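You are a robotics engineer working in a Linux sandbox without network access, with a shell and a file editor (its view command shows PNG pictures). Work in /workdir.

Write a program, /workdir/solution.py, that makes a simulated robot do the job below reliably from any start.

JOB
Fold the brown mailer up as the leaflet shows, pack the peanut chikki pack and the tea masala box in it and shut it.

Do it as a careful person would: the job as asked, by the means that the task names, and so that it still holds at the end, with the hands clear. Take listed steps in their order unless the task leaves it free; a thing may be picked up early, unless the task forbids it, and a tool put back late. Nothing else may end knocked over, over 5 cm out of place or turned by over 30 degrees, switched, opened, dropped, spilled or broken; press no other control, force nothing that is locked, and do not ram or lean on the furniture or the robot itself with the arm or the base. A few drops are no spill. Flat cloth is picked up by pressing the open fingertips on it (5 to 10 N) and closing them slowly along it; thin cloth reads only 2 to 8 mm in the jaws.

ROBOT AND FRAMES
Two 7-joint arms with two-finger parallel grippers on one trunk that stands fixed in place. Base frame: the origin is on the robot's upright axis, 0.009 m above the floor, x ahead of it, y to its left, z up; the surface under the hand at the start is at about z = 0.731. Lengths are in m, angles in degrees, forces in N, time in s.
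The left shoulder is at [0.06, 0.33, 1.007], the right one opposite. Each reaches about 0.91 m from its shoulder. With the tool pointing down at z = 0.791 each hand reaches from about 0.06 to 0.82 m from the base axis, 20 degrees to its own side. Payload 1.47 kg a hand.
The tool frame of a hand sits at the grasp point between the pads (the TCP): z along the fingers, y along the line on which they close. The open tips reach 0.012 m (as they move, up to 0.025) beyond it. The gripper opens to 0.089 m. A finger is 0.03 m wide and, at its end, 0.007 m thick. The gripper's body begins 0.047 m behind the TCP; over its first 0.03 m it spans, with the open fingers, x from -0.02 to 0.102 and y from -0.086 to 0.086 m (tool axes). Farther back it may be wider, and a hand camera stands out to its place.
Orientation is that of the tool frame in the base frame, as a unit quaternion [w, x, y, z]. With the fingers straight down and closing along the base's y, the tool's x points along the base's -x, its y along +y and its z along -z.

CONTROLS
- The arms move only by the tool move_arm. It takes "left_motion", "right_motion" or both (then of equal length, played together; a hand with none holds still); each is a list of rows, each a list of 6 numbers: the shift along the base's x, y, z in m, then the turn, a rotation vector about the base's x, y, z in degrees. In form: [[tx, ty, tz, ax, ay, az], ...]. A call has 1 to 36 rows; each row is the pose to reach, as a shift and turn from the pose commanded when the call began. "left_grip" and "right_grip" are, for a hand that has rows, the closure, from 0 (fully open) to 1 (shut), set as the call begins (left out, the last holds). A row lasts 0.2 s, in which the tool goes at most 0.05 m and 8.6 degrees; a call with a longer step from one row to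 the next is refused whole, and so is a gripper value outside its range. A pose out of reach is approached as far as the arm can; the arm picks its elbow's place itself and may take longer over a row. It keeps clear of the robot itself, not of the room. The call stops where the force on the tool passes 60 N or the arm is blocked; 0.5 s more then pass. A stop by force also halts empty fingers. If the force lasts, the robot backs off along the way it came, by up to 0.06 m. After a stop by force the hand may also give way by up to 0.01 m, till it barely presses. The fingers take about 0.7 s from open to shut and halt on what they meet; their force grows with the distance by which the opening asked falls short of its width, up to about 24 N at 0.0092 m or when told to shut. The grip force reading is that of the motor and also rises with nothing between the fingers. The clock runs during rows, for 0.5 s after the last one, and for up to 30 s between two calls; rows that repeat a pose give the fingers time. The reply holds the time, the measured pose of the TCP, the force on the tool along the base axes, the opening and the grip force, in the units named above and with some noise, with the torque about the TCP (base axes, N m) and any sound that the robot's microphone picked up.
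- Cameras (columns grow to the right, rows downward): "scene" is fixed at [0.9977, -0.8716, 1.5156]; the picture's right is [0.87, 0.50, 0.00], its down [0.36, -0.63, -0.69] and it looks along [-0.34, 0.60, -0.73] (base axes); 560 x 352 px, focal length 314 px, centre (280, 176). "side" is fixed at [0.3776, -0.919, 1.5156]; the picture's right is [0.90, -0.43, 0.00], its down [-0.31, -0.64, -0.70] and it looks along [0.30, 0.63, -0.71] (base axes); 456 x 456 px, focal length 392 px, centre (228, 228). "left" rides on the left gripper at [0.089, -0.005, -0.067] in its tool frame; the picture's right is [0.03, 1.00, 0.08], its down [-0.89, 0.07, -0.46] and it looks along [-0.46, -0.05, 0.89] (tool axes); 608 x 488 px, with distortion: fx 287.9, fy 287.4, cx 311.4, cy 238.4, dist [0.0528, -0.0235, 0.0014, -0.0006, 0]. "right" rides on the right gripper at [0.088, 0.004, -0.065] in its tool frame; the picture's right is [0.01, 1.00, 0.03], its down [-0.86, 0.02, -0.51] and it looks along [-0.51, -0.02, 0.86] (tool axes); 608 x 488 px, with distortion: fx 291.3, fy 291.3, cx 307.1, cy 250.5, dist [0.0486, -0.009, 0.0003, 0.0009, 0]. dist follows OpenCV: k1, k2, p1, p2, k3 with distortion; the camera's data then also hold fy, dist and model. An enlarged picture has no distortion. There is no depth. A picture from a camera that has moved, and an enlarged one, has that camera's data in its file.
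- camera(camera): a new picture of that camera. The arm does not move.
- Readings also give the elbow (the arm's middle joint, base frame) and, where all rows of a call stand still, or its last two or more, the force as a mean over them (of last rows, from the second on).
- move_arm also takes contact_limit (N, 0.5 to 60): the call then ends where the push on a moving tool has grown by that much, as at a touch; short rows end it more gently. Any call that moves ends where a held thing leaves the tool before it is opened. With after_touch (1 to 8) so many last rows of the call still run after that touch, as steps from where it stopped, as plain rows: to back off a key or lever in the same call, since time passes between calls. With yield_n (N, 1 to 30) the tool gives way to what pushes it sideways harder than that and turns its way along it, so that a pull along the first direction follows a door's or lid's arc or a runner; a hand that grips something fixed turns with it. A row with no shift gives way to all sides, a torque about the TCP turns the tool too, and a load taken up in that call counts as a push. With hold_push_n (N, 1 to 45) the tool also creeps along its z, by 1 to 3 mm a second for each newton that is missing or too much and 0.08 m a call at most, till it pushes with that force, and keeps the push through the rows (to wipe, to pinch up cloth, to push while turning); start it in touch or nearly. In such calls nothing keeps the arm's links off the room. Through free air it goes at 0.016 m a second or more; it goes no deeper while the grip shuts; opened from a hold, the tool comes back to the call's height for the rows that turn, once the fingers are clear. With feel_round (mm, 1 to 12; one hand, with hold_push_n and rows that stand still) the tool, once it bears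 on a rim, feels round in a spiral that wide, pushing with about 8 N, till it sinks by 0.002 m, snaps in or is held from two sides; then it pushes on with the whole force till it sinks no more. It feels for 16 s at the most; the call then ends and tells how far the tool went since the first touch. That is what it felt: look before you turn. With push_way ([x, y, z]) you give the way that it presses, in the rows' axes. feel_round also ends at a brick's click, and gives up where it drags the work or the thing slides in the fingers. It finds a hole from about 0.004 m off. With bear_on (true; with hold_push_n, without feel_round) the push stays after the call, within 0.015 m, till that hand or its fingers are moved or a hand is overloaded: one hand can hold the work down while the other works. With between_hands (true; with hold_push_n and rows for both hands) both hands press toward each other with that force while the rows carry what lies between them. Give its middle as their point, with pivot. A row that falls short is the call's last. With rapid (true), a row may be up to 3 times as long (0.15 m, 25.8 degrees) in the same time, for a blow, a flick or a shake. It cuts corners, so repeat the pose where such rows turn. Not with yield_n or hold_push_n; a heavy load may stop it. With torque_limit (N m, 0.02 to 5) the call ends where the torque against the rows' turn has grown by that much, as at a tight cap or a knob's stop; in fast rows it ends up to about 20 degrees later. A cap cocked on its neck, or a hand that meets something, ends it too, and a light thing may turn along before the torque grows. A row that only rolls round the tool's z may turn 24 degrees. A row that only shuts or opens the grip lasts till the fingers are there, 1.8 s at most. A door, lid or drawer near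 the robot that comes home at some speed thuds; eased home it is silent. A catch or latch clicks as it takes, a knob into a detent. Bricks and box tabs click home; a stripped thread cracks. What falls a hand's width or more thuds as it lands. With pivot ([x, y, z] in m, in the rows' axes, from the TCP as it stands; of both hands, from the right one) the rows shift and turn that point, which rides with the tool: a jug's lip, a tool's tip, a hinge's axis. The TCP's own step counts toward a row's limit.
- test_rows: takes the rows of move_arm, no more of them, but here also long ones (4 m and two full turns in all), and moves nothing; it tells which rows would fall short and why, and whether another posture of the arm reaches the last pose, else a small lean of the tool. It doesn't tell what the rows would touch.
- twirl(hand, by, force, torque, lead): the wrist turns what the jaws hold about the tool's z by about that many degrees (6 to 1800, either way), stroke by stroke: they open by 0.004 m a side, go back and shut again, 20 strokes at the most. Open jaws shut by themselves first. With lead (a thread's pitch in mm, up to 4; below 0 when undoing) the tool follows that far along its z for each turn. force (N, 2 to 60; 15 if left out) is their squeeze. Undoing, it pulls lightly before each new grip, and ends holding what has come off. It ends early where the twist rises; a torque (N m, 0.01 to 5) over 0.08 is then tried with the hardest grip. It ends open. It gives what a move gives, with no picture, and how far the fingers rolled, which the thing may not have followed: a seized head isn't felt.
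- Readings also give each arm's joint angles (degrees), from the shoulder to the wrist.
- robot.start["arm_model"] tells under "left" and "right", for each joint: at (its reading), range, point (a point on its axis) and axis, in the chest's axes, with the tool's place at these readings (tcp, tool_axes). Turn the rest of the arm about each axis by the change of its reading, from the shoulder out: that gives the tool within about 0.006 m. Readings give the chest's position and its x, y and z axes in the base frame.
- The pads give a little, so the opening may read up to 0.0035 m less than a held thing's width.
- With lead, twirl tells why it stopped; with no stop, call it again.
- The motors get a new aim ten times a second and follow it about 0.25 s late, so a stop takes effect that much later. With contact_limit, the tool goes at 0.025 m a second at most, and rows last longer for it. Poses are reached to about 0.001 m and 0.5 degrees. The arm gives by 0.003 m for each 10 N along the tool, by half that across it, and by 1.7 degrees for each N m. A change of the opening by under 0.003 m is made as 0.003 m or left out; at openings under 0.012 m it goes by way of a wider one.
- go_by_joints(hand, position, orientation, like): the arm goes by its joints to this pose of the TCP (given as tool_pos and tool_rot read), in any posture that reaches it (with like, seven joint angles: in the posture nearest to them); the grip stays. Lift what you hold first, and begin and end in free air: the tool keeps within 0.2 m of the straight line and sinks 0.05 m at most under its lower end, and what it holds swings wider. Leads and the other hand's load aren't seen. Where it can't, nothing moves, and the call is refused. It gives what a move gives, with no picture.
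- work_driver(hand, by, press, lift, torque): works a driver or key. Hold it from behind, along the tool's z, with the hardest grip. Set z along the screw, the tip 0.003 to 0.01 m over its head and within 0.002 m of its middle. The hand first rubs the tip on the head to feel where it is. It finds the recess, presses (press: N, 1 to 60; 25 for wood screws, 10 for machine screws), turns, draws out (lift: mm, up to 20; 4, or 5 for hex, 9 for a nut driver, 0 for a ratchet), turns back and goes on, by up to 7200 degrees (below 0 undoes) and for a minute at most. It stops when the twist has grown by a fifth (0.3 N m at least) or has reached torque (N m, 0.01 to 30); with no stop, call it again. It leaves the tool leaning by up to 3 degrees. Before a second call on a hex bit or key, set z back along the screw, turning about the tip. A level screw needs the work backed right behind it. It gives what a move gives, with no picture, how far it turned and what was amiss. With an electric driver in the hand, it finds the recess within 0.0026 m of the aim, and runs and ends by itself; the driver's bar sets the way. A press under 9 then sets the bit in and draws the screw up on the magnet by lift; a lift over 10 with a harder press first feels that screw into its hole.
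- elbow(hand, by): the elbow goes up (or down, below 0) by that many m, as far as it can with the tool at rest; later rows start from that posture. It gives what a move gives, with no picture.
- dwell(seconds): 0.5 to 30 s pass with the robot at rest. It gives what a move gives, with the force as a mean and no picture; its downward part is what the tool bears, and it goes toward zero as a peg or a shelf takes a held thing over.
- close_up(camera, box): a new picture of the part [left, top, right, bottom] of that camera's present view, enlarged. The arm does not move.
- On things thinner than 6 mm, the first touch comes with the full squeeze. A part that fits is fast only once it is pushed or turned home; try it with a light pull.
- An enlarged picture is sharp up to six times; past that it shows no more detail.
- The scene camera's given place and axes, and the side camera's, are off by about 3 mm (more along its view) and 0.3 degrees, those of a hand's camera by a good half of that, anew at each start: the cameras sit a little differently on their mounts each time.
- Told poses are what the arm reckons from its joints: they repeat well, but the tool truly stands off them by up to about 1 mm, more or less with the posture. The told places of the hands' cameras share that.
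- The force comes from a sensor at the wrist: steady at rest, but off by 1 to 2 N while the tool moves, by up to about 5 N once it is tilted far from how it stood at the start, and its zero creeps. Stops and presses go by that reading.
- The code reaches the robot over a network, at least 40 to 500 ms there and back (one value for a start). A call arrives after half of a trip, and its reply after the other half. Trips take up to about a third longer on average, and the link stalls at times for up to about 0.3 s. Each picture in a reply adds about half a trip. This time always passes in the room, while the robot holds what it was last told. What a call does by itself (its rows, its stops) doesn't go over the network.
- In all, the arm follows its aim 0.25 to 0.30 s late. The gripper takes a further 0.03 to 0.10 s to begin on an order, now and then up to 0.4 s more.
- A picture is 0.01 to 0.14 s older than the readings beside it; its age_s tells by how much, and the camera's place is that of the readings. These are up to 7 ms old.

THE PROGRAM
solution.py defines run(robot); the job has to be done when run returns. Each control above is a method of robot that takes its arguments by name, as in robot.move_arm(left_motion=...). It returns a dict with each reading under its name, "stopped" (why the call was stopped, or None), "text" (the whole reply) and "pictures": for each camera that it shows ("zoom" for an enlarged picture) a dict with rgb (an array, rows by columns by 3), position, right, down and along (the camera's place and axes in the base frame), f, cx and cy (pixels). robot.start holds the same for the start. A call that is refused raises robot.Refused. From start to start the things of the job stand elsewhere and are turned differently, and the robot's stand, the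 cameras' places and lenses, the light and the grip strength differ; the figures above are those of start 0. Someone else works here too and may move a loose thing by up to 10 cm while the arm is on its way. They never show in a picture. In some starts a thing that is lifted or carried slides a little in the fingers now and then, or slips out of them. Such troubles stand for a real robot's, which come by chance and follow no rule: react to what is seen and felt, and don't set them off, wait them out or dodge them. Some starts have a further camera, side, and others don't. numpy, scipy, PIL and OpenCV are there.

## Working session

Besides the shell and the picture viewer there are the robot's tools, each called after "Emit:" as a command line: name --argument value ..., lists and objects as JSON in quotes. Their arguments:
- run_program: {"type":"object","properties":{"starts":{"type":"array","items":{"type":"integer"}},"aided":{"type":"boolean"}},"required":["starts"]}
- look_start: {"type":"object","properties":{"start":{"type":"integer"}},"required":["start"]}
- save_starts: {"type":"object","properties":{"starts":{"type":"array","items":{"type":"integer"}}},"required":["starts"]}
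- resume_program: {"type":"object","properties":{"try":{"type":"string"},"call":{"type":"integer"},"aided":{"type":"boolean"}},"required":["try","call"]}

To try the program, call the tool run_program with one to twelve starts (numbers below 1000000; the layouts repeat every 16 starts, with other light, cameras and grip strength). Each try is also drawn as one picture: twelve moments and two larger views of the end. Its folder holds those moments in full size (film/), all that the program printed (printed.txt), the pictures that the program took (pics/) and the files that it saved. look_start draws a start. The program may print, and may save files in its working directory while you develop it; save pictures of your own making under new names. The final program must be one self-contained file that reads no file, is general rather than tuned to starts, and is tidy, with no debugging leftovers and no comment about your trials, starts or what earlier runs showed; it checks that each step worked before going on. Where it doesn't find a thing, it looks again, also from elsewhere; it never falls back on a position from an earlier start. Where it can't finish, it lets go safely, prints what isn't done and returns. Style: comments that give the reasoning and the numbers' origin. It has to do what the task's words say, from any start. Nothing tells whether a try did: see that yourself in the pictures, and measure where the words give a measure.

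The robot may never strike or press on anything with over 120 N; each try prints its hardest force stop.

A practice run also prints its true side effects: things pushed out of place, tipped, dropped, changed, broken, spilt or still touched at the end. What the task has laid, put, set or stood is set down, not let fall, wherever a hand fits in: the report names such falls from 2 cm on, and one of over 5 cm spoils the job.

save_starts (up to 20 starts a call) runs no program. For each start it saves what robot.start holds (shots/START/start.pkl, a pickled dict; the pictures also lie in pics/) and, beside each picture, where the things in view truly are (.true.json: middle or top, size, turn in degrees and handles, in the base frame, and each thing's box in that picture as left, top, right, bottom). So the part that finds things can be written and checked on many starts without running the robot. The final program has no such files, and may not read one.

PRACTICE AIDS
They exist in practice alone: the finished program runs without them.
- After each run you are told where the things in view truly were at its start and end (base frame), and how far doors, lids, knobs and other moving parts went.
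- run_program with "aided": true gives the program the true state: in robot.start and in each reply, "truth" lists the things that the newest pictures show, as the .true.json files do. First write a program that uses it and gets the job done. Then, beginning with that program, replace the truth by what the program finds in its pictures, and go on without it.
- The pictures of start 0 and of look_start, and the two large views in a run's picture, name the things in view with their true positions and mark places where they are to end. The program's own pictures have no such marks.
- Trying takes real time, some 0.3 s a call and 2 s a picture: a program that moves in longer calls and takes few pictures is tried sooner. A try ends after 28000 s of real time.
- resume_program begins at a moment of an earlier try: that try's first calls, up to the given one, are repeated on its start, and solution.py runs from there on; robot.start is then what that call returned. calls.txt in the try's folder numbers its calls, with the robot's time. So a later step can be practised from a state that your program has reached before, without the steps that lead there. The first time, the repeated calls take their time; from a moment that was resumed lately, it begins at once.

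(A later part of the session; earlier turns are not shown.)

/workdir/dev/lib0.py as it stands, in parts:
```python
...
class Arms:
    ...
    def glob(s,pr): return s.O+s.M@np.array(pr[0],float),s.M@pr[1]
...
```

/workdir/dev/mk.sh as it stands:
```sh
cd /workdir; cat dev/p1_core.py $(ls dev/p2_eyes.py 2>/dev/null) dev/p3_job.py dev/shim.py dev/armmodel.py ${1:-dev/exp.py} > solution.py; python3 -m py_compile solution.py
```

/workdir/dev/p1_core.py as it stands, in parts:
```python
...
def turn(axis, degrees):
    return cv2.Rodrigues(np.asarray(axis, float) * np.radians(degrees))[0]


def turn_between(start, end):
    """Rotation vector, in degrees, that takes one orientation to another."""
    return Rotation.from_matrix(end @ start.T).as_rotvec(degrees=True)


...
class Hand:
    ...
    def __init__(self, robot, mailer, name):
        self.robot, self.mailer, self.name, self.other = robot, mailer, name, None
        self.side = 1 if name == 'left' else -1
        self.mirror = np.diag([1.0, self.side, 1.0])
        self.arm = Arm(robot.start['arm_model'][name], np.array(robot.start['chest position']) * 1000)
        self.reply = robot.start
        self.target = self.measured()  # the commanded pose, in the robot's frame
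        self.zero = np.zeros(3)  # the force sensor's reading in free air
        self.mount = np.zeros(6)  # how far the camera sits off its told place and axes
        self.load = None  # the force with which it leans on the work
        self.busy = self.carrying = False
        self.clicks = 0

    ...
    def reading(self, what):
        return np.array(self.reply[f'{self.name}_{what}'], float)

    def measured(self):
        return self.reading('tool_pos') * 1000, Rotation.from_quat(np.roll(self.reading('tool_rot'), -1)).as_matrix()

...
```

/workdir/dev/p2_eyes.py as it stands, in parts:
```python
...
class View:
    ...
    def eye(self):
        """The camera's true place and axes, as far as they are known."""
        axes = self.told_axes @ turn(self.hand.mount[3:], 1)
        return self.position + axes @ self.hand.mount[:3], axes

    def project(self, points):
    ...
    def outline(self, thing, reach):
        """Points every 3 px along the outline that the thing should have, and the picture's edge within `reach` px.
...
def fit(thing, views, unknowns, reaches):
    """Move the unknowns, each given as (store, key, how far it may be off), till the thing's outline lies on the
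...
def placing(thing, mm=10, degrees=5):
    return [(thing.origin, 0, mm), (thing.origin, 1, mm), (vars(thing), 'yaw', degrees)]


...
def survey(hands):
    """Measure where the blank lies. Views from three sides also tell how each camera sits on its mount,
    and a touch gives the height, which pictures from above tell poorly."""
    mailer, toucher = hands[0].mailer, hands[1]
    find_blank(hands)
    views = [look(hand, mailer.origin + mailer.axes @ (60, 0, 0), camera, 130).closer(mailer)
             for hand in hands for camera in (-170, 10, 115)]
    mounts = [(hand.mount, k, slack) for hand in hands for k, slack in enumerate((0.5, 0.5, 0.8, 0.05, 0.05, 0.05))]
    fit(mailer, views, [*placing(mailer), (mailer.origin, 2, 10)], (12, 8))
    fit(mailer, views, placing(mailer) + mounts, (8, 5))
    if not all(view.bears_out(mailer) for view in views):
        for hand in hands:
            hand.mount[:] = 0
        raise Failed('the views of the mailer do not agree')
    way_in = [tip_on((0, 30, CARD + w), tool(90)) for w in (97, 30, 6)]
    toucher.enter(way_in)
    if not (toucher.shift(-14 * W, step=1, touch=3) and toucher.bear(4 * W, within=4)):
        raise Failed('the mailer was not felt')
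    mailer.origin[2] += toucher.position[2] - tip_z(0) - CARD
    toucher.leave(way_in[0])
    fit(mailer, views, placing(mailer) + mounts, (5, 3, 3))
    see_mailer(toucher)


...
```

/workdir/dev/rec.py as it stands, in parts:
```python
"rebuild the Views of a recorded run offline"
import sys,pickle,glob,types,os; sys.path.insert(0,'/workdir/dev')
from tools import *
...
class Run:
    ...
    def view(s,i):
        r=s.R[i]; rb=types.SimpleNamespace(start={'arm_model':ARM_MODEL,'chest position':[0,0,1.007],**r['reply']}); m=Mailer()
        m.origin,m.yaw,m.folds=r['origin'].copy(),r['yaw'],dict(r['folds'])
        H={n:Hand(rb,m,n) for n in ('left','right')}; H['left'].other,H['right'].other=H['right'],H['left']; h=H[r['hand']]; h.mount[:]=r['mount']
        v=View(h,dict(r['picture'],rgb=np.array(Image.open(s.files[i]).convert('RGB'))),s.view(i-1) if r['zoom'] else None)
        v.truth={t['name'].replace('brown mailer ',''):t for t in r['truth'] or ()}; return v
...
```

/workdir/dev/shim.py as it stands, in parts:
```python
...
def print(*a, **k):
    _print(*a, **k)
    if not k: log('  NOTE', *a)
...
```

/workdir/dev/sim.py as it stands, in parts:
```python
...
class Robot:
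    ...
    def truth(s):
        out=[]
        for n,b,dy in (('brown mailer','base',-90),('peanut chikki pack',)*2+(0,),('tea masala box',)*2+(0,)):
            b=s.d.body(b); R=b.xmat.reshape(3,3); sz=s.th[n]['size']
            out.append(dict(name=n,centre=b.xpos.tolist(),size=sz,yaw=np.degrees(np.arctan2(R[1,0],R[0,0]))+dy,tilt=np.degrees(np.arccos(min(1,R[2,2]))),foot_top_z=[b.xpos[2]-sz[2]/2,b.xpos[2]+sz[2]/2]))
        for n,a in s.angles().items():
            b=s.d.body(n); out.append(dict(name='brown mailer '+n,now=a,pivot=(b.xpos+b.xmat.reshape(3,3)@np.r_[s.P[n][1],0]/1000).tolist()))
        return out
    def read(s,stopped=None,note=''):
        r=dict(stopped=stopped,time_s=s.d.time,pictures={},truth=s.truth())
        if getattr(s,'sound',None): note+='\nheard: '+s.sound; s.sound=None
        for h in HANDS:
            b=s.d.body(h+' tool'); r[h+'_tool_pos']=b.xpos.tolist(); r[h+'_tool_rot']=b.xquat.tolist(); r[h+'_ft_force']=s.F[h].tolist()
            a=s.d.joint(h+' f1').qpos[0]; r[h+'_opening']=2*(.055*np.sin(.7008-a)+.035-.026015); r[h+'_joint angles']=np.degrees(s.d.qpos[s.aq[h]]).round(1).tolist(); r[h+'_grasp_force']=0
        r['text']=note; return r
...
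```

```bash
cd /workdir && cat > /tmp/d160c.py <<'E'
import sys; sys.path.insert(0,'/workdir/dev')
from rec import *
np.set_printoptions(precision=2)
r=Run('068_start160')
zs=[i for i,x in enumerate(r.R) if x['zoom']][:6]
vs=[r.view(i) for i in zs]; ws=[r.view(i-1) for i in zs]
m=vs[0].hand.mailer; H={}
for v in vs+ws:
    H.setdefault(v.hand.name,v.hand); v.hand=H[v.hand.name]
hands=list(H.values())
def rep(t): print(t,m.origin,round(m.yaw,2),[h.mount.round(2).tolist() for h in hands],[np.mean(np.abs(v.outline(m,3)[4])<2).round(2) for v in vs+ws])
mounts = [(hand.mount, k, slack) for hand in hands for k, slack in enumerate((0.5, 0.5, 0.8, 0.05, 0.05, 0.05))]
rep('0')
fit(m, vs, [*placing(m), (m.origin, 2, 10)], (12, 8)); rep('1'); fit(m, vs, placing(m) + mounts, (8, 5)); rep('2')
for k in range(3): fit(m, vs, placing(m) + mounts, (5, 3,3)); rep('3')
for k in range(3): fit(m, vs, placing(m) +[(m.origin, 2, 10)]+ mounts, (8,5, 3)); rep('4')
for h in hands: h.mount[:]=0
o,y=m.origin.copy(),m.yaw
for v in vs+ws:
    m.origin[:],m.yaw=o,y
    fit(m,[v],[*placing(m), (m.origin, 2, 10)],(12,8,5,3,3)); print(v.hand.name,m.origin,m.yaw,np.mean(np.abs(v.outline(m,3)[4])<2).round(2))
E
python3 /tmp/d160c.py; cat runs/068_start160/log.txt | head -20; ls runs/068_start160; cat runs/068_start160/printed.txt | head -30
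```

```text
0 [579.96 -34.08 729.33] 3.04 [[0.0, 0.0, 0.0, 0.0, 0.0, 0.0], [0.0, 0.0, 0.0, 0.0, 0.0, 0.0]] [np.float64(0.21), np.float64(0.31), np.float64(0.98), np.float64(0.81), np.float64(0.81), np.float64(0.76), np.float64(0.35), np.float64(0.31), np.float64(0.98), np.float64(0.87), np.float64(0.82), np.float64(0.89)]
1 [579.99 -34.04 732.28] 3.19 [[0.0, 0.0, 0.0, 0.0, 0.0, 0.0], [0.0, 0.0, 0.0, 0.0, 0.0, 0.0]] [np.float64(0.38), np.float64(0.26), np.float64(0.96), np.float64(0.93), np.float64(0.96), np.float64(0.94), np.float64(0.54), np.float64(0.25), np.float64(0.98), np.float64(0.97), np.float64(0.96), np.float64(0.95)]
2 [579.44 -33.79 732.28] 3.28 [[-0.06, -0.99, -3.8, -0.05, 0.05, -0.19], [-0.13, -1.06, 0.19, -0.1, 0.1, -0.05]] [np.float64(0.63), np.float64(0.81), np.float64(0.96), np.float64(0.93), np.float64(0.95), np.float64(0.93), np.float64(0.75), np.float64(0.82), np.float64(0.97), np.float64(0.98), np.float64(0.95), np.float64(0.95)]
3 [579.63 -34.31 732.28] 3.31 [[0.08, -1.08, -3.77, -0.08, 0.08, -0.24], [-0.48, -1.63, 0.32, -0.17, 0.12, -0.06]] [np.float64(0.6), np.float64(0.7), np.float64(0.84), np.float64(0.93), np.float64(0.97), np.float64(0.95), np.float64(0.64), np.float64(0.69), np.float64(0.95), np.float64(0.98), np.float64(0.98), np.float64(0.95)]
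3 [579.62 -34.33 732.28] 3.35 [[0.02, -1.21, -3.81, -0.09, 0.09, -0.28], [-0.66, -2.0, 0.33, -0.22, 0.14, -0.08]] [np.float64(0.6), np.float64(0.72), np.float64(0.84), np.float64(0.93), np.float64(0.97), np.float64(0.95), np.float64(0.64), np.float64(0.72), np.float64(0.95), np.float64(0.98), np.float64(0.98), np.float64(0.95)]
3 [579.6  -34.34 732.28] 3.38 [[-0.05, -1.32, -3.84, -0.11, 0.11, -0.31], [-0.8, -2.22, 0.32, -0.24, 0.17, -0.11]] [np.float64(0.6), np.float64(0.72), np.float64(0.84), np.float64(0.93), np.float64(0.97), np.float64(0.94), np.float64(0.65), np.float64(0.76), np.float64(0.95), np.float64(0.98), np.float64(0.98), np.float64(0.95)]
4 [579.56 -34.32 732.42] 3.42 [[-0.21, -1.38, -4.0, -0.12, 0.12, -0.35], [-0.95, -2.32, 0.18, -0.26, 0.19, -0.14]] [np.float64(0.61), np.float64(0.72), np.float64(0.86), np.float64(0.93), np.float64(0.97), np.float64(0.94), np.float64(0.66), np.float64(0.74), np.float64(0.96), np.float64(0.98), np.float64(0.98), np.float64(0.95)]
4 [579.54 -34.33 732.54] 3.46 [[-0.34, -1.46, -4.1, -0.14, 0.14, -0.38], [-1.09, -2.36, 0.07, -0.27, 0.22, -0.17]] [np.float64(0.61), np.float64(0.67), np.float64(0.87), np.float64(0.93), np.float64(0.98), np.float64(0.94), np.float64(0.66), np.float64(0.72), np.float64(0.96), np.float64(0.98), np.float64(0.98), np.float64(0.95)]
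4 [579.53 -34.34 732.63] 3.49 [[-0.46, -1.54, -4.17, -0.15, 0.15, -0.4], [-1.22, -2.38, -0.02, -0.28, 0.24, -0.19]] [np.float64(0.61), np.float64(0.66), np.float64(0.87), np.float64(0.93), np.float64(0.98), np.float64(0.94), np.float64(0.66), np.float64(0.7), np.float64(0.96), np.float64(0.98), np.float64(0.98), np.float64(0.95)]
left [581.72 -30.27 730.61] 3.0538551831073195 0.93
left [574.95 -32.95 730.16] 3.2370715061859916 0.97
left [580.09 -34.61 729.29] 3.043234636690434 0.97
right [579.69 -34.71 732.46] 3.1983169374400493 0.92
right [580.06 -34.24 733.36] 3.1961735942754284 0.98
right [579.88 -34.77 732.86] 3.25311547718 0.95
left [581.76 -30.19 730.95] 3.051958688906188 0.98
left [574.96 -32.91 730.29] 3.2339933793690134 0.99
left [580.1  -34.66 729.45] 3.0293875112555098 0.98
right [579.69 -34.69 732.81] 3.20181843739618 0.97
right [579.81 -34.25 733.43] 3.2030870431079994 0.98
right [579.91 -34.67 733.29] 3.251663582206241 0.95
#2  fold_up l [-146.   185.8  330.1] F [ 0.   0.  -0.1] o88.7  
#3  fold_up r [-17.8 232.4 330. ] F [ 0.1  0.4 -0.1] o88.7  
#4  look<find_blank r [-129.9  260.1  330.3] F [0.2 0.2 0.2] o88.7  
#5 swing_to look<find_blank l [-12.9 135.7 330.3] F [0.  0.2 0.2] o88.7  
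#7 swing_to look<survey l [-69.  -15.8 330.4] F [0.  0.  0.1] o88.7  
#10 swing_to look<survey l [ 35.8  99.  330.5] F [ 0.1 -0.1  0. ] o88.7  
#13 swing_to look<survey l [ 11.5 120.5 329.8] F [ 0.1 -0.  -0.2] o88.7  
#16  look<survey l [-129.6  259.3  330.1] F [ 0.1 -0.1  0.1] o88.7  
#17 swing_to look<survey r [-66.4 -29.3 330.4] F [0.1 0.1 0.3] o88.7  
#20 swing_to look<survey r [ 44.   76.4 330.1] F [ 0.  -0.1  0.1] o88.7  
#23 swing_to look<survey r [ -1.2 115.2 330.2] F [ 0.2 -0.1  0.3] o88.7  
  SEEN #25  | [579.4 -33.8 732.3] 3.3 the views of the mailer do not agree [0. 0. 0. 0. 0. 0.] [0. 0. 0. 0. 0. 0.]
  NOTE Trying again: the views of the mailer do not agree.
#26  look<find_blank r [-130.8  259.9  329.8] F [ 0.1 -0.3  0.4] o88.7  
#27 swing_to look<find_blank l [-13.8 136.8 330. ] F [-0.1 -0.1 -0.2] o88.7  
#29 swing_to look<survey l [-69.5 -15.9 330.3] F [ 0.1 -0.2 -0.3] o88.7  
#32 swing_to look<survey l [ 36.   99.7 329.9] F [ 0.2 -0.  -0.1] o88.7  
#35 swing_to look<survey l [ 11.5 120.4 330.4] F [ 0.5 -0.1  0. ] o88.7  
#38  look<survey l [-129.9  260.1  329.2] F [-0.2  0.  -0.5] o88.7  
#39 swing_to look<survey r [-66.3 -29.  330. ] F [ 0.4 -0.2  0. ] o88.7  
calls.txt
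film
film.png
log.txt
pics
printed.txt
rec.pkl
solution.py
Trying again: the views of the mailer do not agree.
Trying again: the views of the mailer do not agree.
Stopped, as the views of the mailer do not agree. Not done: folding the mailer up, packing it, shutting it.
```

```bash
cd /workdir && cat > /tmp/d160d.py <<'E'
import sys; sys.path.insert(0,'/workdir/dev')
from rec import *
np.set_printoptions(precision=2)
for name in sys.argv[1:]:
    r=Run(name)
    zs=[i for i,x in enumerate(r.R) if x['zoom']][:6]
    vs=[r.view(i) for i in zs]
    m=vs[0].hand.mailer; H={}
    for v in vs:
        H.setdefault(v.hand.name,v.hand); v.hand=H[v.hand.name]
    hands=list(H.values())
    def rep(t): print(name,t,m.origin,round(m.yaw,2),[h.mount.round(2).tolist() for h in hands],np.array([np.mean(np.abs(v.outline(m,3)[4])<2) for v in vs]))
    def mounts(a,b): return [(hand.mount, k, slack) for hand in hands for k, slack in enumerate((a,a,1.6*a,b,b,b))]
    fit(m, vs, [*placing(m), (m.origin, 2, 10)], (12, 8)); o,y=m.origin.copy(),m.yaw
    for a,b in ((.5,.05),(2,.2),(20,2)):
        m.origin[:],m.yaw=o,y
        for h in hands: h.mount[:]=0
        fit(m, vs, placing(m) + mounts(a,b), (12,8,8, 5,3)); rep((a,b))
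E
python3 /tmp/d160d.py 068_start160 068_start161 068_start163
```

```text
068_start160 (0.5, 0.05) [579.66 -34.12 732.28] 3.19 [[0.24, -0.65, -3.47, -0.02, 0.03, -0.12], [-0.0, -0.85, 0.23, -0.09, 0.04, 0.04]] [0.6  0.69 0.88 0.93 0.95 0.95]
068_start160 (2, 0.2) [579.42 -34.33 732.28] 3.67 [[-1.55, -2.94, -3.96, -0.29, 0.29, -0.52], [-2.04, -2.53, 0.14, -0.26, 0.37, -0.34]] [0.61 0.62 0.92 0.93 0.98 0.93]
068_start160 (20, 2) [579.32 -34.35 732.28] 3.96 [[-3.36, -5.35, -4.19, -0.59, 0.52, -0.7], [-3.64, -2.92, -0.04, -0.29, 0.61, -0.56]] [0.64 0.6  0.96 0.93 0.98 0.89]
068_start161 (0.5, 0.05) [594.28 -35.08 746.12] -20.53 [[-0.44, -0.91, -2.6, -0.02, -0.03, 0.14], [-1.1, -0.66, -1.26, -0.05, -0.07, 0.06]] [0.95 0.95 0.94 0.93 0.96 0.95]
068_start161 (2, 0.2) [594.29 -35.06 746.12] -20.6 [[-0.44, -1.46, -2.56, -0.09, -0.03, 0.22], [-0.96, -1.03, -1.28, -0.09, -0.1, 0.13]] [0.95 0.95 0.94 0.93 0.96 0.95]
068_start161 (20, 2) [594.29 -35.06 746.12] -20.61 [[-0.43, -1.53, -2.56, -0.1, -0.04, 0.23], [-0.92, -1.08, -1.28, -0.1, -0.11, 0.14]] [0.95 0.95 0.94 0.93 0.96 0.95]
068_start163 (0.5, 0.05) [597.46  17.88 748.49] 16.96 [[-1.13, -1.07, -0.92, 0.06, -0.07, 0.1], [-0.52, 0.77, 0.16, -0.12, -0.01, -0.01]] [0.94 0.95 0.93 0.93 0.94 0.95]
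068_start163 (2, 0.2) [597.41  17.94 748.49] 16.87 [[-1.27, -1.34, -0.94, 0.05, -0.06, 0.2], [-0.56, 0.3, 0.12, -0.18, -0.01, 0.08]] [0.94 0.95 0.93 0.93 0.94 0.95]
068_start163 (20, 2) [597.39  17.96 748.49] 16.85 [[-1.23, -1.39, -0.95, 0.04, -0.07, 0.23], [-0.52, 0.18, 0.12, -0.19, -0.02, 0.11]] [0.94 0.95 0.93 0.93 0.94 0.95]
```

```bash
cd /workdir && cat > /tmp/d160e.py <<'E'
import sys; sys.path.insert(0,'/workdir/dev')
from rec import *
np.set_printoptions(precision=1)
r=Run('068_start160')
for i in [i for i,x in enumerate(r.R) if x['zoom'] or x['by'][1]=='find_blank']:
    v=r.view(i); m=v.hand.mailer; m.origin[:]=(579.8,-34.5,732); m.yaw=3.2
    fit(m,[v],[*placing(m), (m.origin, 2, 10)],(12,8,5,3,3)); h=v.hand; p,R=h.measured()
    print(i,v.hand.name,m.origin,round(m.yaw,2),np.mean(np.abs(v.outline(m,3)[4])<2).round(2),h.reading('joint angles'),(v.position-p)@R,turn_between(np.eye(3),R.T@v.told_axes).round(2).tolist())
E
python3 /tmp/d160e.py
```

```text
0 left [580.  -34.1 729.3] 3.04 0.95 [ 28.4  11.   -8.   87.4   1.4  81.6 135.3] [ 88.4   3.  -70.3] [-28.01, -27.97, 86.3]
2 left [581.7 -30.3 730.6] 3.05 0.93 [  37.8   24.6    3.6   69.2   -1.6   86.2 -128.8] [ 88.4   2.8 -70.6] [-28.14, -27.77, 86.26]
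4 left [575.  -32.9 730.2] 3.24 0.97 [ 34.2  30.1 -13.8  61.5   6.8  89.1  32.2] [ 88.2   3.3 -70.2] [-28.04, -28.05, 86.34]
6 left [580.1 -34.6 729.3] 3.04 0.97 [ 33.8  21.6 -12.   74.1   4.4  84.9 137.3] [ 88.1   3.1 -70.3] [-28.07, -27.96, 86.41]
8 right [579.7 -34.7 732.5] 3.2 0.92 [  33.4   15.6    2.5   82.1   -0.8   82.4 -134. ] [ 93.5  -0.7 -70.6] [-27.67, -25.55, 87.53]
10 right [580.1 -34.2 733.4] 3.2 0.98 [ 28.5  29.9 -11.6  61.7   6.   89.   28.3] [ 93.3  -0.9 -70.1] [-27.81, -25.71, 87.46]
12 right [579.9 -34.8 732.9] 3.25 0.95 [ 24.7  15.4  -7.   82.5   2.   81.9 132.6] [ 93.1  -0.7 -70.8] [-27.67, -25.57, 87.48]
13 left [579.9 -34.3 729.6] 3.06 0.95 [ 25.   10.7  -4.1  87.7   0.6  81.5 135.8] [ 88.    2.9 -70.8] [-28.0, -27.86, 86.3]
15 left [581.8 -30.4 730.8] 3.07 0.93 [  36.8   24.6    5.1   69.2   -2.3   86.3 -128.1] [ 88.2   3.  -70.5] [-28.11, -27.9, 86.29]
17 left [574.9 -32.9 730.3] 3.21 0.97 [ 33.2  30.1 -12.3  61.4   6.3  89.1  32.6] [ 88.2   3.7 -70.9] [-28.04, -28.05, 86.34]
19 left [580.  -34.4 729.6] 3.05 0.97 [ 31.9  21.3  -9.3  74.3   3.4  84.6 137.8] [ 88.2   2.7 -70.8] [-27.98, -27.84, 86.39]
21 right [579.7 -34.7 732.6] 3.2 0.92 [  33.3   15.4    2.6   82.4   -0.7   82.2 -134. ] [ 93.5  -0.6 -70.3] [-27.71, -25.63, 87.67]
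23 right [580.  -33.9 733.3] 3.04 0.97 [ 29.2  30.2 -12.7  61.3   6.5  89.2  27.8] [ 93.1  -0.1 -70.7] [-27.58, -25.74, 87.82]
25 right [580.1 -34.9 732.6] 3.24 0.95 [ 25.4  15.5  -7.8  82.4   2.1  82.  132.6] [ 93.   -0.9 -70.4] [-27.63, -25.5, 87.51]
26 left [580.1 -34.2 729.4] 3.04 0.95 [ 29.5  10.9  -9.4  87.5   1.7  81.8 135.1] [ 88.6   3.1 -70.6] [-28.08, -28.03, 86.27]
28 left [581.9 -30.2 730.8] 3.05 0.93 [  38.1   24.7    3.2   69.    -1.4   86.4 -128.7] [ 88.5   3.  -70.4] [-28.13, -27.9, 86.3]
30 left [575.  -32.8 730.4] 3.22 0.97 [ 32.2  29.8 -10.8  61.7   5.6  88.9  32.5] [ 88.4   2.7 -70.7] [-28.1, -27.97, 86.3]
32 left [580.  -34.5 729.7] 3.06 0.98 [ 33.4  21.2 -11.2  74.6   3.9  84.4 137.4] [ 88.2   3.3 -70.6] [-28.12, -28.0, 86.44]
34 right [579.8 -34.5 732.3] 3.22 0.92 [  30.3   15.5    6.3   82.2   -1.7   82.3 -133.2] [ 93.3  -0.4 -70.2] [-27.69, -25.68, 87.64]
36 right [579.7 -34.2 733.3] 3.2 0.97 [ 29.8  30.1 -13.7  61.5   7.   89.1  27.9] [ 93.2  -0.9 -70.3] [-27.79, -25.63, 87.55]
38 right [579.9 -34.5 732.8] 3.24 0.95 [ 26.5  15.7  -9.2  82.2   2.7  82.2 132.4] [ 93.1  -0.6 -70.4] [-27.71, -25.65, 87.5]
```

```bash
cd /workdir && cat > /tmp/d160f.py <<'E'
import sys; sys.path.insert(0,'/workdir/dev')
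from rec import *
np.set_printoptions(precision=1)
seen=set()
for d in sorted(glob.glob('/workdir/runs/*/rec.pkl'))[::-1]:
    name=d.split('/')[-2]; st=name.split('_')[1]
    if st in seen: continue
    try: r=Run(name)
    except Exception as e: continue
    zs=[i for i,x in enumerate(r.R) if x['zoom'] and x['by'][1] in('survey','<listcomp>')][:6]
    if len(zs)<6: continue
    seen.add(st); P=[]
    for i in zs:
        v=r.view(i); m=v.hand.mailer
        fit(m,[v],[*placing(m), (m.origin, 2, 10)],(12,8,5,3)); P.append(m.origin.copy())
    P=np.array(P); z=P[:,:2]@[1,1j]
    out=[]
    for k,s in ((0,1),(3,-1)):
        A=np.c_[np.ones(3),np.exp(1j*s*np.radians([-170,10,115]))]; c,res,*_=np.linalg.lstsq(A,z[k:k+3],rcond=None); out.append((c[0],abs(c[1]),np.sqrt(res[0])))
    print(name,'L-R common %.1f %.1f'%((out[0][0]-out[1][0]).real,(out[0][0]-out[1][0]).imag),'rot %.1f %.1f res %.1f %.1f'%(out[0][1],out[1][1],out[0][2],out[1][2]),'dz',P[:,2]-P[:,2].mean())
E
python3 /tmp/d160f.py
```

```text
068_start167 L-R common 0.3 0.8 rot 0.9 3.2 res 0.4 0.3 dz [ 3.9  3.   3.  -3.  -3.8 -3.2]
068_start166 L-R common 0.8 1.7 rot 3.6 1.9 res 0.0 0.3 dz [-2.5 -2.7 -3.   2.7  2.6  2.9]
068_start164 L-R common 0.1 -0.1 rot 3.7 1.5 res 0.4 0.3 dz [-0.  -0.1  0.6 -0.5  0.6 -0.5]
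068_start163 L-R common 0.2 1.2 rot 2.1 1.6 res 0.3 0.2 dz [ 0.2  0.4  0.7 -0.2 -0.4 -0.8]
068_start161 L-R common 0.5 0.1 rot 1.7 1.8 res 0.5 0.3 dz [-0.6 -0.4 -0.4  0.6  0.3  0.5]
068_start160 L-R common -1.6 2.9 rot 3.6 0.3 res 0.3 0.1 dz [-0.8 -1.3 -2.2  1.   1.9  1.4]
065_start155 L-R common -0.2 -0.8 rot 0.6 3.6 res 0.4 0.4 dz [-1.3 -0.4 -1.3  1.   0.9  1.1]
065_start149 L-R common 0.5 -0.9 rot 2.6 4.0 res 0.7 0.2 dz [ 2.5  3.1  2.7 -2.9 -2.4 -3. ]
065_start143 L-R common 0.4 -0.6 rot 3.5 0.8 res 0.6 0.3 dz [-1.8 -1.6 -2.4  1.8  1.9  2.2]
065_start130 L-R common 1.0 0.2 rot 1.0 0.9 res 0.5 0.3 dz [ 0.5  1.5  1.  -1.7 -0.1 -1.3]
061_start142 L-R common -0.5 1.0 rot 1.3 2.8 res 0.3 0.3 dz [-0.6  0.5 -0.9  0.2  0.5  0.4]
061_start141 L-R common -0.3 0.5 rot 4.4 1.9 res 0.1 0.3 dz [-0.8 -0.9 -1.   0.9  0.8  1. ]
061_start138 L-R common 1.3 -0.9 rot 3.2 2.4 res 0.4 0.2 dz [ 0.9  1.4  0.9 -1.5 -0.6 -1.2]
061_start137 L-R common -1.0 0.5 rot 2.6 4.0 res 0.2 0.2 dz [-0.1 -0.3 -0.4  0.4  0.2  0.3]
061_start133 L-R common 0.1 0.5 rot 1.3 2.9 res 0.4 0.1 dz [ 1.3  2.   1.3 -1.5 -1.5 -1.5]
048_start127 L-R common 0.2 0.2 rot 1.9 1.9 res 0.6 0.4 dz [ 0.1  0.4 -0.3 -0.2  0.2 -0.1]
048_start126 L-R common 0.2 1.0 rot 1.3 2.2 res 0.3 0.2 dz [ 0.1  1.   0.7 -0.7 -0.2 -1. ]
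048_start121 L-R common 0.1 0.0 rot 2.1 2.0 res 0.4 0.2 dz [ 0.2  0.3 -0.1 -0.4 -0.2  0.2]
048_start120 L-R common 0.2 0.1 rot 2.8 1.5 res 0.1 0.3 dz [ 1.2  1.6  1.6 -1.  -1.5 -1.9]
048_start117 L-R common 1.0 -1.3 rot 2.2 1.2 res 0.4 0.1 dz [-0.   0.8  0.4 -1.1  0.3 -0.2]
048_start115 L-R common -2.6 1.1 rot 1.9 3.5 res 0.6 0.3 dz [-1.2  0.1 -1.   0.3  0.9  0.9]
041_start96 L-R common -0.1 0.4 rot 2.7 3.0 res 0.3 0.5 dz [-0.8 -0.6 -0.7  0.6  0.6  0.9]
041_start29 L-R common -1.5 -0.3 rot 2.8 3.1 res 0.3 0.7 dz [-1.9 -1.5 -2.   1.5  1.7  2.1]
041_start108 L-R common -0.3 -0.3 rot 4.7 1.0 res 0.2 0.4 dz [-2.3 -1.5 -1.6  2.   2.1  1.3]
041_start107 L-R common 0.3 0.8 rot 5.5 2.0 res 0.4 0.1 dz [ 0.   0.1 -0.  -0.4  0.5 -0.3]
041_start106 L-R common 0.1 0.9 rot 2.1 4.8 res 0.4 0.3 dz [ 0.1  0.3  0.1 -0.1 -0.3 -0.1]
041_start105 L-R common 0.0 0.4 rot 0.9 0.4 res 0.4 0.4 dz [-1.   0.1 -1.1  0.8  0.5  0.7]
039_start7 L-R common -0.8 0.8 rot 3.4 0.9 res 0.5 0.1 dz [-2.1 -0.6 -1.5  1.5  1.4  1.2]
039_start6 L-R common 0.0 0.9 rot 2.3 2.2 res 0.4 0.7 dz [ 4.1  2.8  3.1 -3.8 -3.3 -3. ]
039_start20 L-R common -0.4 0.6 rot 2.7 2.5 res 0.5 0.1 dz [-1.3 -0.6 -0.6  0.8  1.1  0.7]
039_start18 L-R common -0.4 1.3 rot 1.9 2.4 res 0.3 0.2 dz [-1.7 -2.3 -1.7  1.6  2.1  2. ]
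039_start1 L-R common 0.6 0.9 rot 0.7 0.4 res 0.6 0.1 dz [-2.  -0.9 -2.1  1.5  1.8  1.7]
038_start8 L-R common 0.2 0.0 rot 1.3 1.9 res 0.2 0.3 dz [ 2.   1.9  1.5 -2.1 -1.3 -2. ]
038_start3 L-R common -1.1 -1.2 rot 1.7 1.5 res 0.3 0.4 dz [-0.8 -0.8 -1.   0.4  1.   1.1]
037_start5 L-R common 0.5 1.4 rot 3.9 4.7 res 0.3 0.4 dz [-0.3 -0.4 -0.5  0.5  0.3  0.3]
036_start15 L-R common 0.1 1.0 rot 2.4 2.6 res 0.2 0.4 dz [-2.  -0.7 -2.4  1.3  1.9  1.9]
036_start14 L-R common 0.8 2.6 rot 2.7 0.9 res 0.1 0.3 dz [ 1.5  1.7  1.2 -1.5 -1.1 -1.7]
```

```bash
cd /workdir && python3 - <<'E'
import re
p='dev/p1_core.py'; s=open(p).read()
s=s.replace("        self.mount = np.zeros(6)  # how far the camera sits off its told place and axes\n","        self.mount = np.zeros(9)  # the camera's shift and turn on its mount, and the error of the arm's reckoning\n")
open(p,'w').write(s)
p='dev/p2_eyes.py'; s=open(p).read()
s=s.replace("""        axes = self.told_axes @ turn(self.hand.mount[3:], 1)
        return self.position + axes @ self.hand.mount[:3], axes
""","""        shift, twist, reckoning = self.hand.mount.reshape(3, 3)
        axes = self.told_axes @ turn(twist, 1)
        return self.position + axes @ shift + reckoning, axes
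""")
s=s.replace("""    \"\"\"Measure where the blank lies. Views from three sides also tell how each camera sits on its mount,
    and a touch gives the height, which pictures from above tell poorly.\"\"\"""","""    \"\"\"Measure where the blank lies. Views from three sides also tell each camera's errors: its mount's turn with
    the hand and its arm's do not. A touch gives the height, which pictures from above tell poorly.\"\"\"""")
s=s.replace("""    mounts = [(hand.mount, k, slack) for hand in hands for k, slack in enumerate((0.5, 0.5, 0.8, 0.05, 0.05, 0.05))]
""","""    slacks = 0.5, 0.5, 0.8, 0.05, 0.05, 0.05, 0.3, 0.3  # a third of the rated errors, as nearby edges err alike
    mounts = [(hand.mount, k, slack) for hand in hands for k, slack in enumerate(slacks)]
""")
open(p,'w').write(s)
p='dev/rec.py'; s=open(p).read()
s=s.replace("h.mount[:]=r['mount']","h.mount[:len(r['mount'])]=r['mount']")
open(p,'w').write(s)
E
cat > /tmp/d160g.py <<'E'
import sys; sys.path.insert(0,'/workdir/dev')
from rec import *
np.set_printoptions(precision=2)
seen=set()
for d in sorted(glob.glob('/workdir/runs/*/rec.pkl'))[::-1]:
    name=d.split('/')[-2]; st=name.split('_')[1]
    if st in seen: continue
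    try: r=Run(name)
    except Exception as e: continue
    zs=[i for i,x in enumerate(r.R) if x['zoom'] and x['by'][1] in('survey','<listcomp>')][:6]
    if len(zs)<6: continue
    seen.add(st)
    vs=[r.view(i) for i in zs]
    m=vs[0].hand.mailer; H={}
    for v in vs:
        H.setdefault(v.hand.name,v.hand); v.hand=H[v.hand.name]
    hands=list(H.values()); t=vs[0].truth.get('brown mailer')
    fit(m, vs, [*placing(m), (m.origin, 2, 10)], (12, 8)); o,y=m.origin.copy(),m.yaw; out=[]
    for sl in ((.5,.5,.8,.05,.05,.05),(.5,.5,.8,.05,.05,.05,.3,.3)):
        m.origin[:],m.yaw=o,y
        for h in hands: h.mount[:]=0
        mounts=[(hand.mount, k, slack) for hand in hands for k, slack in enumerate(sl)]
        fit(m, vs, placing(m) + mounts, (8, 5)); s=min(np.mean(np.abs(v.outline(m,3)[4])<2) for v in vs)
        fit(m, vs, placing(m) + mounts, (5, 3,3))
        out.append('%.2f %s'%(s,(m.origin[:2]-np.array(t['centre'][:2])*1000).round(1) if t else m.origin[:2].round(1)))
    print(name,*out,sep='  |  ')
E
python3 /tmp/d160g.py
```

```text
068_start167  |  0.92 [594.9 -65.1]  |  0.93 [595. -65.]
068_start166  |  0.90 [588.1  18.9]  |  0.93 [588.2  18.7]
068_start164  |  0.94 [602.4 -73.9]  |  0.94 [602.4 -74. ]
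068_start163  |  0.93 [597.4  17.9]  |  0.93 [597.5  18. ]
068_start161  |  0.93 [594.3 -35.1]  |  0.93 [594.3 -35.1]
068_start160  |  0.63 [579.6 -34.3]  |  0.93 [579.1 -33. ]
065_start155  |  0.93 [581.7  -9.6]  |  0.93 [581.7  -9.6]
065_start149  |  0.93 [613.8 -13.9]  |  0.94 [613.7 -14.1]
065_start143  |  0.93 [596.1  48.4]  |  0.93 [596.   48.4]
065_start130  |  0.93 [556.2 119.5]  |  0.93 [556.  119.4]
061_start142  |  0.93 [576.6   8.8]  |  0.93 [576.6   8.9]
061_start141  |  0.93 [588.9 -73.8]  |  0.93 [588.9 -73.7]
061_start138  |  0.93 [595.4  18.5]  |  0.93 [595.5  18.1]
061_start137  |  0.93 [563.4 -44. ]  |  0.93 [563.4 -43.9]
061_start133  |  0.93 [614.7 -13.9]  |  0.93 [614.7 -13.9]
048_start127  |  0.93 [1.  0.2]  |  0.93 [1.  0.2]
048_start126  |  0.93 [-0.3 -0.5]  |  0.93 [-0.3 -0.6]
048_start121  |  0.93 [0.3 1. ]  |  0.93 [0.3 1. ]
048_start120  |  0.92 [-0.3 -1.3]  |  0.92 [-0.3 -1.3]
048_start117  |  0.86 [-0.5  0.7]  |  0.93 [-0.3  0. ]
048_start115  |  0.83 [-0.4  1.1]  |  0.93 [0.4 0.8]
041_start96  |  0.94 [-0.  -0.1]  |  0.93 [-0.  -0.1]
041_start29  |  0.93 [0.6 1.3]  |  0.93 [0.3 1.2]
041_start108  |  0.93 [-0.2  0. ]  |  0.93 [-0.2  0.1]
041_start107  |  0.93 [0.1 0.5]  |  0.93 [0.1 0.5]
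041_start106  |  0.93 [ 0.4 -0.6]  |  0.93 [ 0.4 -0.6]
041_start105  |  0.93 [ 0.7 -0.1]  |  0.93 [ 0.7 -0. ]
039_start7  |  0.93 [-0.4 -1.5]  |  0.93 [-0.4 -1.4]
039_start6  |  0.93 [0.5 1.4]  |  0.93 [0.5 1.3]
039_start20  |  0.94 [-0. -1.]  |  0.93 [ 0. -1.]
039_start18  |  0.93 [-0.6  0.6]  |  0.93 [-0.5  0.5]
039_start1  |  0.93 [0.3 0.1]  |  0.93 [0.3 0.2]
038_start8  |  0.92 [0.2 0.2]  |  0.93 [0.3 0.1]
038_start3  |  0.93 [0.6 0.5]  |  0.93 [0.5 0.6]
037_start5  |  0.93 [0.5 0.1]  |  0.93 [0.5 0.1]
036_start15  |  0.94 [-1.4  0.9]  |  0.94 [-1.3  0.8]
036_start14  |  0.88 [ 0.3 -0.3]  |  0.93 [0.4 0.4]
```

```bash
cd /workdir && sed -n 1,330p dev/p3_job.py
```

```text
# ---------------------------------------------------------------- trying and checking

def persist(hand, action, *arguments, tries=3):
    """Do the action; after a failure get the hands clear and begin it again."""
    for _ in range(tries - 1):
        try:
            return action(*arguments)
        except (Failed, hand.robot.Refused) as trouble:
            print(f'Trying again: {trouble}.')
            let_go(hand)
    return action(*arguments)


def fold(hand, stroke, rest, within, loose=()):
    """Do a stroke till the mailer shows that it worked. `rest` holds the angles to which its creases spring back;
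    the first has to be met `within` so many degrees. `loose` packs may have come into the way of a failed one."""
    mailer, rest = hand.mailer, {hand.own(name): float(angle) for name, angle in rest.items()}
    crease_name = next(iter(rest))
    for _ in range(4):
        trouble = None
        try:
            stroke(hand)
        except (Failed, hand.robot.Refused) as failure:
            trouble = failure
            let_go(hand)
        mailer.folds.update(rest)
        see_mailer(hand, rest)
        if not trouble and abs(mailer.folds[crease_name] - rest[crease_name]) < within:
            return
        print(f'Trying the {crease_name} again: {trouble or "it is not folded as it should be"}.')
        for pack in loose:
            clear_away(hand, pack)
    raise Failed(f'the {crease_name} could not be folded')


# ---------------------------------------------------------------- holding the mailer

def check_hold(hand, pose):
    """The free hand sees that the mailer was not moved while this one went to `pose`."""
    if not hand.other.busy:
        see_mailer(hand.other)
    if np.linalg.norm(hand.position - pose[0]) > 18:
        raise Failed('the mailer is not held at the right place')


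@contextmanager
def pressing(hand, spot, grip, height=CARD, opening=0, approach=(0, 0, 94), force=38):
    """The hand presses the mailer onto the table at `spot`, with one fingertip if it is open. Folding pushes
    with up to 10 N, so card that slides at 0.3 needs 38 N; the arm must not give by over 21 mm for it."""
    above = tip_on((*spot, height + 3), grip, opening, [1] if opening else [-1, 1])
    way_in = [moved(above, approach), above]
    hand.enter(way_in, grip=opening, staying=True)
    if not (hand.bear(3 * W, within=12) and hand.bear(min(force, 21 / hand.give()[2, 2]) * W, within=6)):
        raise Failed('the mailer could not be held down')
    check_hold(hand, way_in[1])
    yield
    hand.let_up()
    hand.leave(*way_in[::-1])


def on_the_ears(walls, part):
    """Pose and opening with a fingertip on each ear's cut corner, the walls so much of the way to upright."""
    lean = np.maximum(walls - 55, 7) + part * ((90.5, 88) - walls)  # of the 64 mm from a wall's crease to that corner
    u, w = (-1, 1) * (54 - 64 * sin(lean)), 64 * cos(lean) - 1.5
    opening = np.hypot(u[1] - u[0], w[1] - w[0]) - 6
    slope = np.degrees(np.arctan2(w[1] - w[0], u[1] - u[0]))
    return tips_at((u.mean(), 84, w.mean()), tool(90, slope), opening), opening


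@contextmanager
def holding_ears(hand):
    """Front and back wall spring back to 60 degrees, where their ears stand too high for the side wall. The other
    hand presses its side's ears down, which draws both walls upright, and this hand pinches its own ears there.
    It leans on them with its palm, close to the front wall: a push through the fingers would draw the walls on past
    upright, and their rims would get under the side wall's ridge."""
    helper, walls = hand.other, np.array([hand.mailer.folds['front wall'], hand.mailer.folds['back wall']])
    pose, opening = on_the_ears(walls, 0)
    above = [moved(pose, (-50, 0, 90)), moved(pose, (0, 0, 15))]
    helper.enter(above, grip=opening)
    for part in np.linspace(0, 1, 6):
        pose, opening = on_the_ears(walls, part)
        helper.go(pose, grip=opening, step=6)
        if helper.force[2] > 10:  # the walls' creases take half of that
            raise Failed('something lies on the ears')
    way_in = [tips_at((u, 89.5, w), tool(0, 35), CARD) for u, w in ((-52, 140), (-7, 86), (8, 31), (8, 20))]
    hand.enter(way_in, grip=24, staying=True)
    if not hand.bear(3 * W, within=10):
        raise Failed('the ears were not felt')
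    hand.pinch(hand.aim)
    helper.leave(moved(pose, (-3, 0, 30)), above[0])
    hand.bear(30 * W, within=6)
    hand.mailer.folds.update({'front wall': 85.0, 'back wall': 85.0})
    see_mailer(helper, ('front wall', 'back wall'))
    if min(hand.mailer.folds['front wall'], hand.mailer.folds['back wall']) < 76:
        raise Failed('the walls did not come upright')
    yield
    hand.let_up()
    hand.go(hand.aim, grip=24)
    hand.leave(*way_in[::-1])


@contextmanager
def holding_box(hand):
    """The hand pinches the front wall, so that the light box neither turns nor tips while its lid is worked on."""
    pinch = tips_at((-54.5, 36, 48), tool(90, 0, 47), CARD)
    way_in = [moved(pinch, (-25, 80, 90)), moved(pinch, (0, 35, 35)), pinch]
    hand.enter(way_in, grip=24, staying=True)
    hand.pinch(pinch)
    hand.bear(12 * W, within=6)
    check_hold(hand, pinch)
    yield
    hand.let_up()
    hand.go(hand.aim, grip=18)
    hand.leave(*way_in[::-1])


# ---------------------------------------------------------------- the walls
# Each stroke is a list of key angles. The leans that go with them keep the knuckles, the camera and the forearm
# off the table, the standing panels and the other hand.

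def crease(hand, poses, **options):
    """Bend a crease past its goal and hold it there: the card takes some seconds to set."""
    hand.go(*poses, **options)
    hand.robot.dwell(seconds=4)


def prise(hand, panel, edge, camera, then, push=6.0, roll=0.0):
    """Bend up a flap that lies too flat for a finger to get under: a fingertip pushes against its free `edge` and
    lifts it by friction to 55 degrees, from where it springs back to 20. The bare tip slips at 0.5 of the `push`,
    which is therefore chosen so that the crease resists with only 0.3 of it."""
    out, opening = heading(camera + 90), 75.0
    grip = turn(heading(camera), -5.5) @ turn(out, -roll) @ tool(camera)  # the idle finger stays over the card
    if hand.mailer.folds[hand.own(panel)] > 14:
        hand.enter([moved(then[0], 30 * out + 50 * W), moved(then[0], 15 * W)], then, grip=60)
        return

    def edge_at(angle):
        shift, axes = panel_place(panel, {panel: angle})
        return shift + axes @ (*edge, 0.0), axes

    def at(outside, w):
        return tip_on((*edge, w) + outside * out, grip, opening, [-1])

    # The tip has to meet a 3 mm edge, which may overhang the table, so the card's own face gives the height.
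    hand.enter([at(-10, w) for w in (70, 35, 6)], then, grip=opening)
    if not hand.bear(3 * W, within=8):
        raise Failed(f'the {hand.own(panel)} was not felt')
    table = hand.position[2] - at(-10, CARD)[0][2]
    hand.go(at(-10, table + 5), at(7, table + 5), at(7, table + 0.2), step=8)
    hand.go(at(4.5, table - 0.8), at(-1, table - 0.8), step=3, settle=2)
    if not hand.bear(push * out, within=3 + 0.75 * push):
        raise Failed(f'the edge of the {hand.own(panel)} was not felt')
    give = hand.give()
    start, arc = hand.aim[0] + give @ hand.force, []
    for angle in (2, *range(5, 56, 5)):
        point, axes = edge_at(angle)
        force = push * axes @ (out - 0.3 * min(1, angle / 12) * W)
        arc.append((start + point - edge_at(0)[0] - give @ force, grip))
    hand.go(*arc, settle=2)
    hand.mailer.origin += min((start - at(0, 0)[0]) @ out, 0) * hand.axes @ out  # as far as the push has slid it
    if np.linalg.norm(hand.force) < 1.2:
        raise Failed(f'the {hand.own(panel)} slipped off the finger')
    hand.shift(35 * out, grip=60, step=15)


def squaring(mailer):
    """The shift and turn toward where both arms reach the blank alike; well within 5 cm and 30 degrees."""
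    if mailer.squared:
        return np.zeros(3), 0.0
    shift = (MIDDLE - mailer.origin) * (1, 1, 0)
    return shift * 18 / max(np.linalg.norm(shift), 18), -np.clip(0.8 * mailer.yaw, -19, 19)


def square_up(hand):
    """Draw the blank round by the wing in the jaws."""
    mailer, (position, rotation) = hand.mailer, hand.aim
    shift, twist = squaring(mailer)
    turns = [(part * shift @ hand.axes, turn(W, part * hand.side * twist)) for part in np.linspace(0, 1, 12)]
    hand.go(*[(along + round_ @ position, round_ @ rotation) for along, round_ in turns])
    mailer.origin, mailer.yaw, mailer.squared = mailer.origin + shift, mailer.yaw + twist, True


def raise_back_wall(hand):
    """The lid is the back wall's lever: lift it by a wing, then carry it over by the flap, between open fingers.
    The flat ears stop a wall at 135 degrees."""
    def by_the_wing(*walls):
        return [pinching('left lid wing', (176, 106), {'back wall': wall, 'left lid wing': 45}, tool(0, 0, 90))
                for wall in between(*walls)]

    def by_the_flap(wall, v=77):
        shift, axes = panel_place('tuck flap', {'back wall': wall})
        grip = tool(15 - 0.7 * wall, 28 - 0.14 * wall, 52)
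        return put(shift + axes @ (232, v, -CARD / 2), grip, (-15.5, -40, tip_z(80) - 24))

    wall = hand.mailer.folds['back wall']
    first, lift = max(wall - 8, 12), by_the_wing(0, 55, 22)
    way_in = [by_the_flap(first, 150), by_the_flap(first)]
    over = [by_the_flap(angle) for angle in between(first, 133)]
    if wall < 10:
        under = [tip_on((176, v, 2), lift[0][1], 60, [-1]) for v in (140, 116)]
        with pressing(hand.other, (145, 55), tool(0, 30, 10)):
            prise(hand, 'left lid wing', (188, 136), 0, under + lift + over, roll=10)
            hand.go(moved(under[0], (0, 10, 15)), *under, step=15)
            hand.pinch(lift[0], step=5)
        square_up(hand)
    with pressing(hand.other, (-38, 55), tool(90, 38, 18)):
        if hand.busy:
            hand.go(*lift, settle=2)
            hand.go(hand.aim, moved(hand.aim, (0, 45, 0)), *way_in, grip=80)
        else:
            hand.enter(way_in, over, grip=80)
        crease(hand, over)
        hand.leave(*[by_the_flap(angle) for angle in between(133, 55)], by_the_flap(55, 160))


def flatten_wing(hand):
    """Bend the wing flat again, or it would stand in the side wall's way."""
    def at(wall, wing, v=112):
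        folds = {'back wall': wall, 'left lid wing': wing}
        return pinching('left lid wing', (178, v), folds, turn(W, -30) @ tool(0, 0, 90))

    way_in = [moved(at(66, 24, 175), 40 * W), at(66, 24, 160), at(66, 24)]
    bend = [at(*folds) for folds in between((66, 24), (100, 24), (100, -22))]
    way_out = [at(78, 0), at(78, 0, 160), moved(at(78, 15, 180), 40 * W)]
    with pressing(hand.other, (-38, 55), tool(90, 38, 18)):
        hand.enter(way_in, bend + way_out, grip=60)
        hand.pinch(bend[0])
        crease(hand, bend)
        hand.go(at(100, 0), at(89, 0), way_out[0])
        hand.go(way_out[0], grip=50)
        hand.leave(*way_out)


def raise_front_wall(hand):
    """Prise the wall up, slip a finger under it and push it over."""
    wall = hand.mailer.folds['front wall']
    under = [tip_on((u, 32, w), tool(90, front), 60, [-1])
             for u, w, front in ((-128, 40, 8), (-122, 2, 25), (-106, 2, 25)) if wall < 42]
    path = under + [behind('front wall', (-104, 32), {'front wall': angle}, tool(90, front, out), 60, [-1])
                    for angle, front, out in between((22, 25, 0), (60, 15, 12), (135, 6, 15)) if angle > min(wall - 30, 45)]
    with pressing(hand.other, (22, -20), tool(90, 8, 40)):  # in line with the squeeze, so that the blank cannot turn
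        prise(hand, 'front wall', (-117, 32), 90, path, push=12.5)
        hand.go(*path[:2], step=15)
    with pressing(hand.other, (27, 35), tool(115, 0, 12)):  # out of the wall's way
        crease(hand, path[2:], step=15)
        hand.leave(*path[:-13:-1], moved(path[-12], (-30, 0, 20)), moved(path[-12], (-40, 0, 80)))


def sweep(hand, path, approach):
    """Push a small flap round along `path`, let it spring back against the fingers, and leave the way they came."""
    hand.enter([moved(path[0], approach), path[0]], path)
    crease(hand, path, step=15)
    hand.leave(*path[:-13:-1], moved(path[-12], (0, 25, 0)), moved(path[-12], approach))


def fold_back_ear(hand):
    """The ear lies under the leaning lid: hook its end with the fingers' edge, then push it with their tips."""
    wall = hand.mailer.folds['back wall']

    def grip(round_, lean):
        return turn(V, 90 - wall) @ turn(W, round_) @ tool(0, out=lean)

    def hooked(ear, v):
        shift, axes = panel_place('left back ear', {'back wall': wall, 'left back ear': ear})
        return put(shift + axes @ (96, v, 0), grip(52, 55), (-15.5, 0, tip_z(0) - 20))

    path = [hooked(ear, v) for ear, v in between((-10, 155), (-10, 139), (45, 137))]
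    path += [behind('left back ear', (79, v), {'back wall': wall, 'left back ear': ear}, grip(round_, lean))
             for ear, v, round_, lean in between((55, 122, 52, 52), (95, 120, 60, 40), (160, 127, 80, 45))]
    with pressing(hand.other, (0, 50), tool(90, 3, 12)):
        sweep(hand, path, (-35, 55, 70))


def fold_front_ear(hand):
    wall = hand.mailer.folds['front wall']
    path = [behind('left front ear', (-79, 126), {'front wall': wall, 'left front ear': ear},
                   tool(0, 90 - wall + front, 22)) for ear, front in between((-20, 3), (90, 0), (163, -10))]
    with pressing(hand.other, (0, 50), tool(90, 3, 12)):
        sweep(hand, path, (-35, 30, 70))


def raise_outer_wall(hand):
    """Raise the side wall from under its free end, and begin the two creases along its top."""
    def stroke(*keys):
        return [behind('left inner wall', (0, 163.3 + along),
                       {'left outer wall': outer, 'left wall top': top, 'left inner wall': inner},
                       tool(0, front, out), 40, [-1])
                for outer, top, inner, along, front, out in between(*keys) if outer > wall - 20]

    wall = hand.mailer.folds[hand.own('left outer wall')]
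    under = [tip_on((0, v, w), tool(0, 27, 42), 60, [-1]) for v, w in ((240, 17), (230, 2), (212, 2)) if wall < 25]
    lift = stroke((5, 15, 23, 42, 27, 42), (25, 15, 25, 37, 25, 45), (88, 15, 25, 38, 25, 45), (96, 60, 35, 45, 25, 35))
    back = stroke((96, 60, 35, 45, 25, 35), (35, 20, 15, 45, 25, 45))
    with pressing(hand.other, (0, 50), tool(90, 3, 12)):
        prise(hand, 'left wall top', (0, 223.5), 0, under + lift)
        hand.go(*under, step=15)
        crease(hand, lift, grip=40, step=18)
        hand.leave(*back, moved(back[-1], (0, 60, 50)))


def roll_in(hand):
    """Astride the side wall, one finger stands the outer wall up while the other rolls the inner one over the ears.
    Shutting the jaws draws its tabs over their slots, and a push on the ridge with the palm clicks them home."""
    def astride(opening, out, w, gap=-2.0):
        return put((1, 94.5 + gap, w), tool(0, 35, out), (-13, -opening / 2, tip_z(opening)))

    roll = [astride(50, *key) for key in between((52, 43, 20), (52, 41, 5), (44, 21, 5), (40, 21, -2), (27, 21, -2))]
    # The hand comes upright as the jaws close, so that the outer tip does not slide down the wall and buckle it.
    keys = between((46, 19, 21), (42, 10, 21), (32, -2, 18), (26, -2, 13), (21, -2, 12), every=9)
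    closing, shut = [astride(*key) for key in keys], astride(WALL, 0, 16, 0)
    hand.enter([moved(roll[0], (0, v, 5)) for v in (110, 80)], roll + closing, grip=50)
    hand.go(*roll[:3], step=12)
    hand.go(*roll[3:], step=5)
    for pose, (opening, *_) in zip(closing, keys):
        hand.go(pose, grip=opening, step=6)
    for _ in range(15):  # the tabs rub over the base, so the jaws only creep shut
        hand.go(shut, grip=0, settle=15)
        if hand.opening < WALL + 1:
            press_home(hand)
            break
    hand.go(hand.aim, grip=max(hand.opening + 8, 24), settle=2)
    hand.leave(shut, moved(shut, (-20, 0, 80)))


def press_home(hand):
    """Push the pinched wall's tabs into their slots. The pads stick to the outer wall, so the hand rocks its way
    down. Once the tabs have caught, the jaws can open, and the palm presses the ridge level."""
    for _ in range(5):
```

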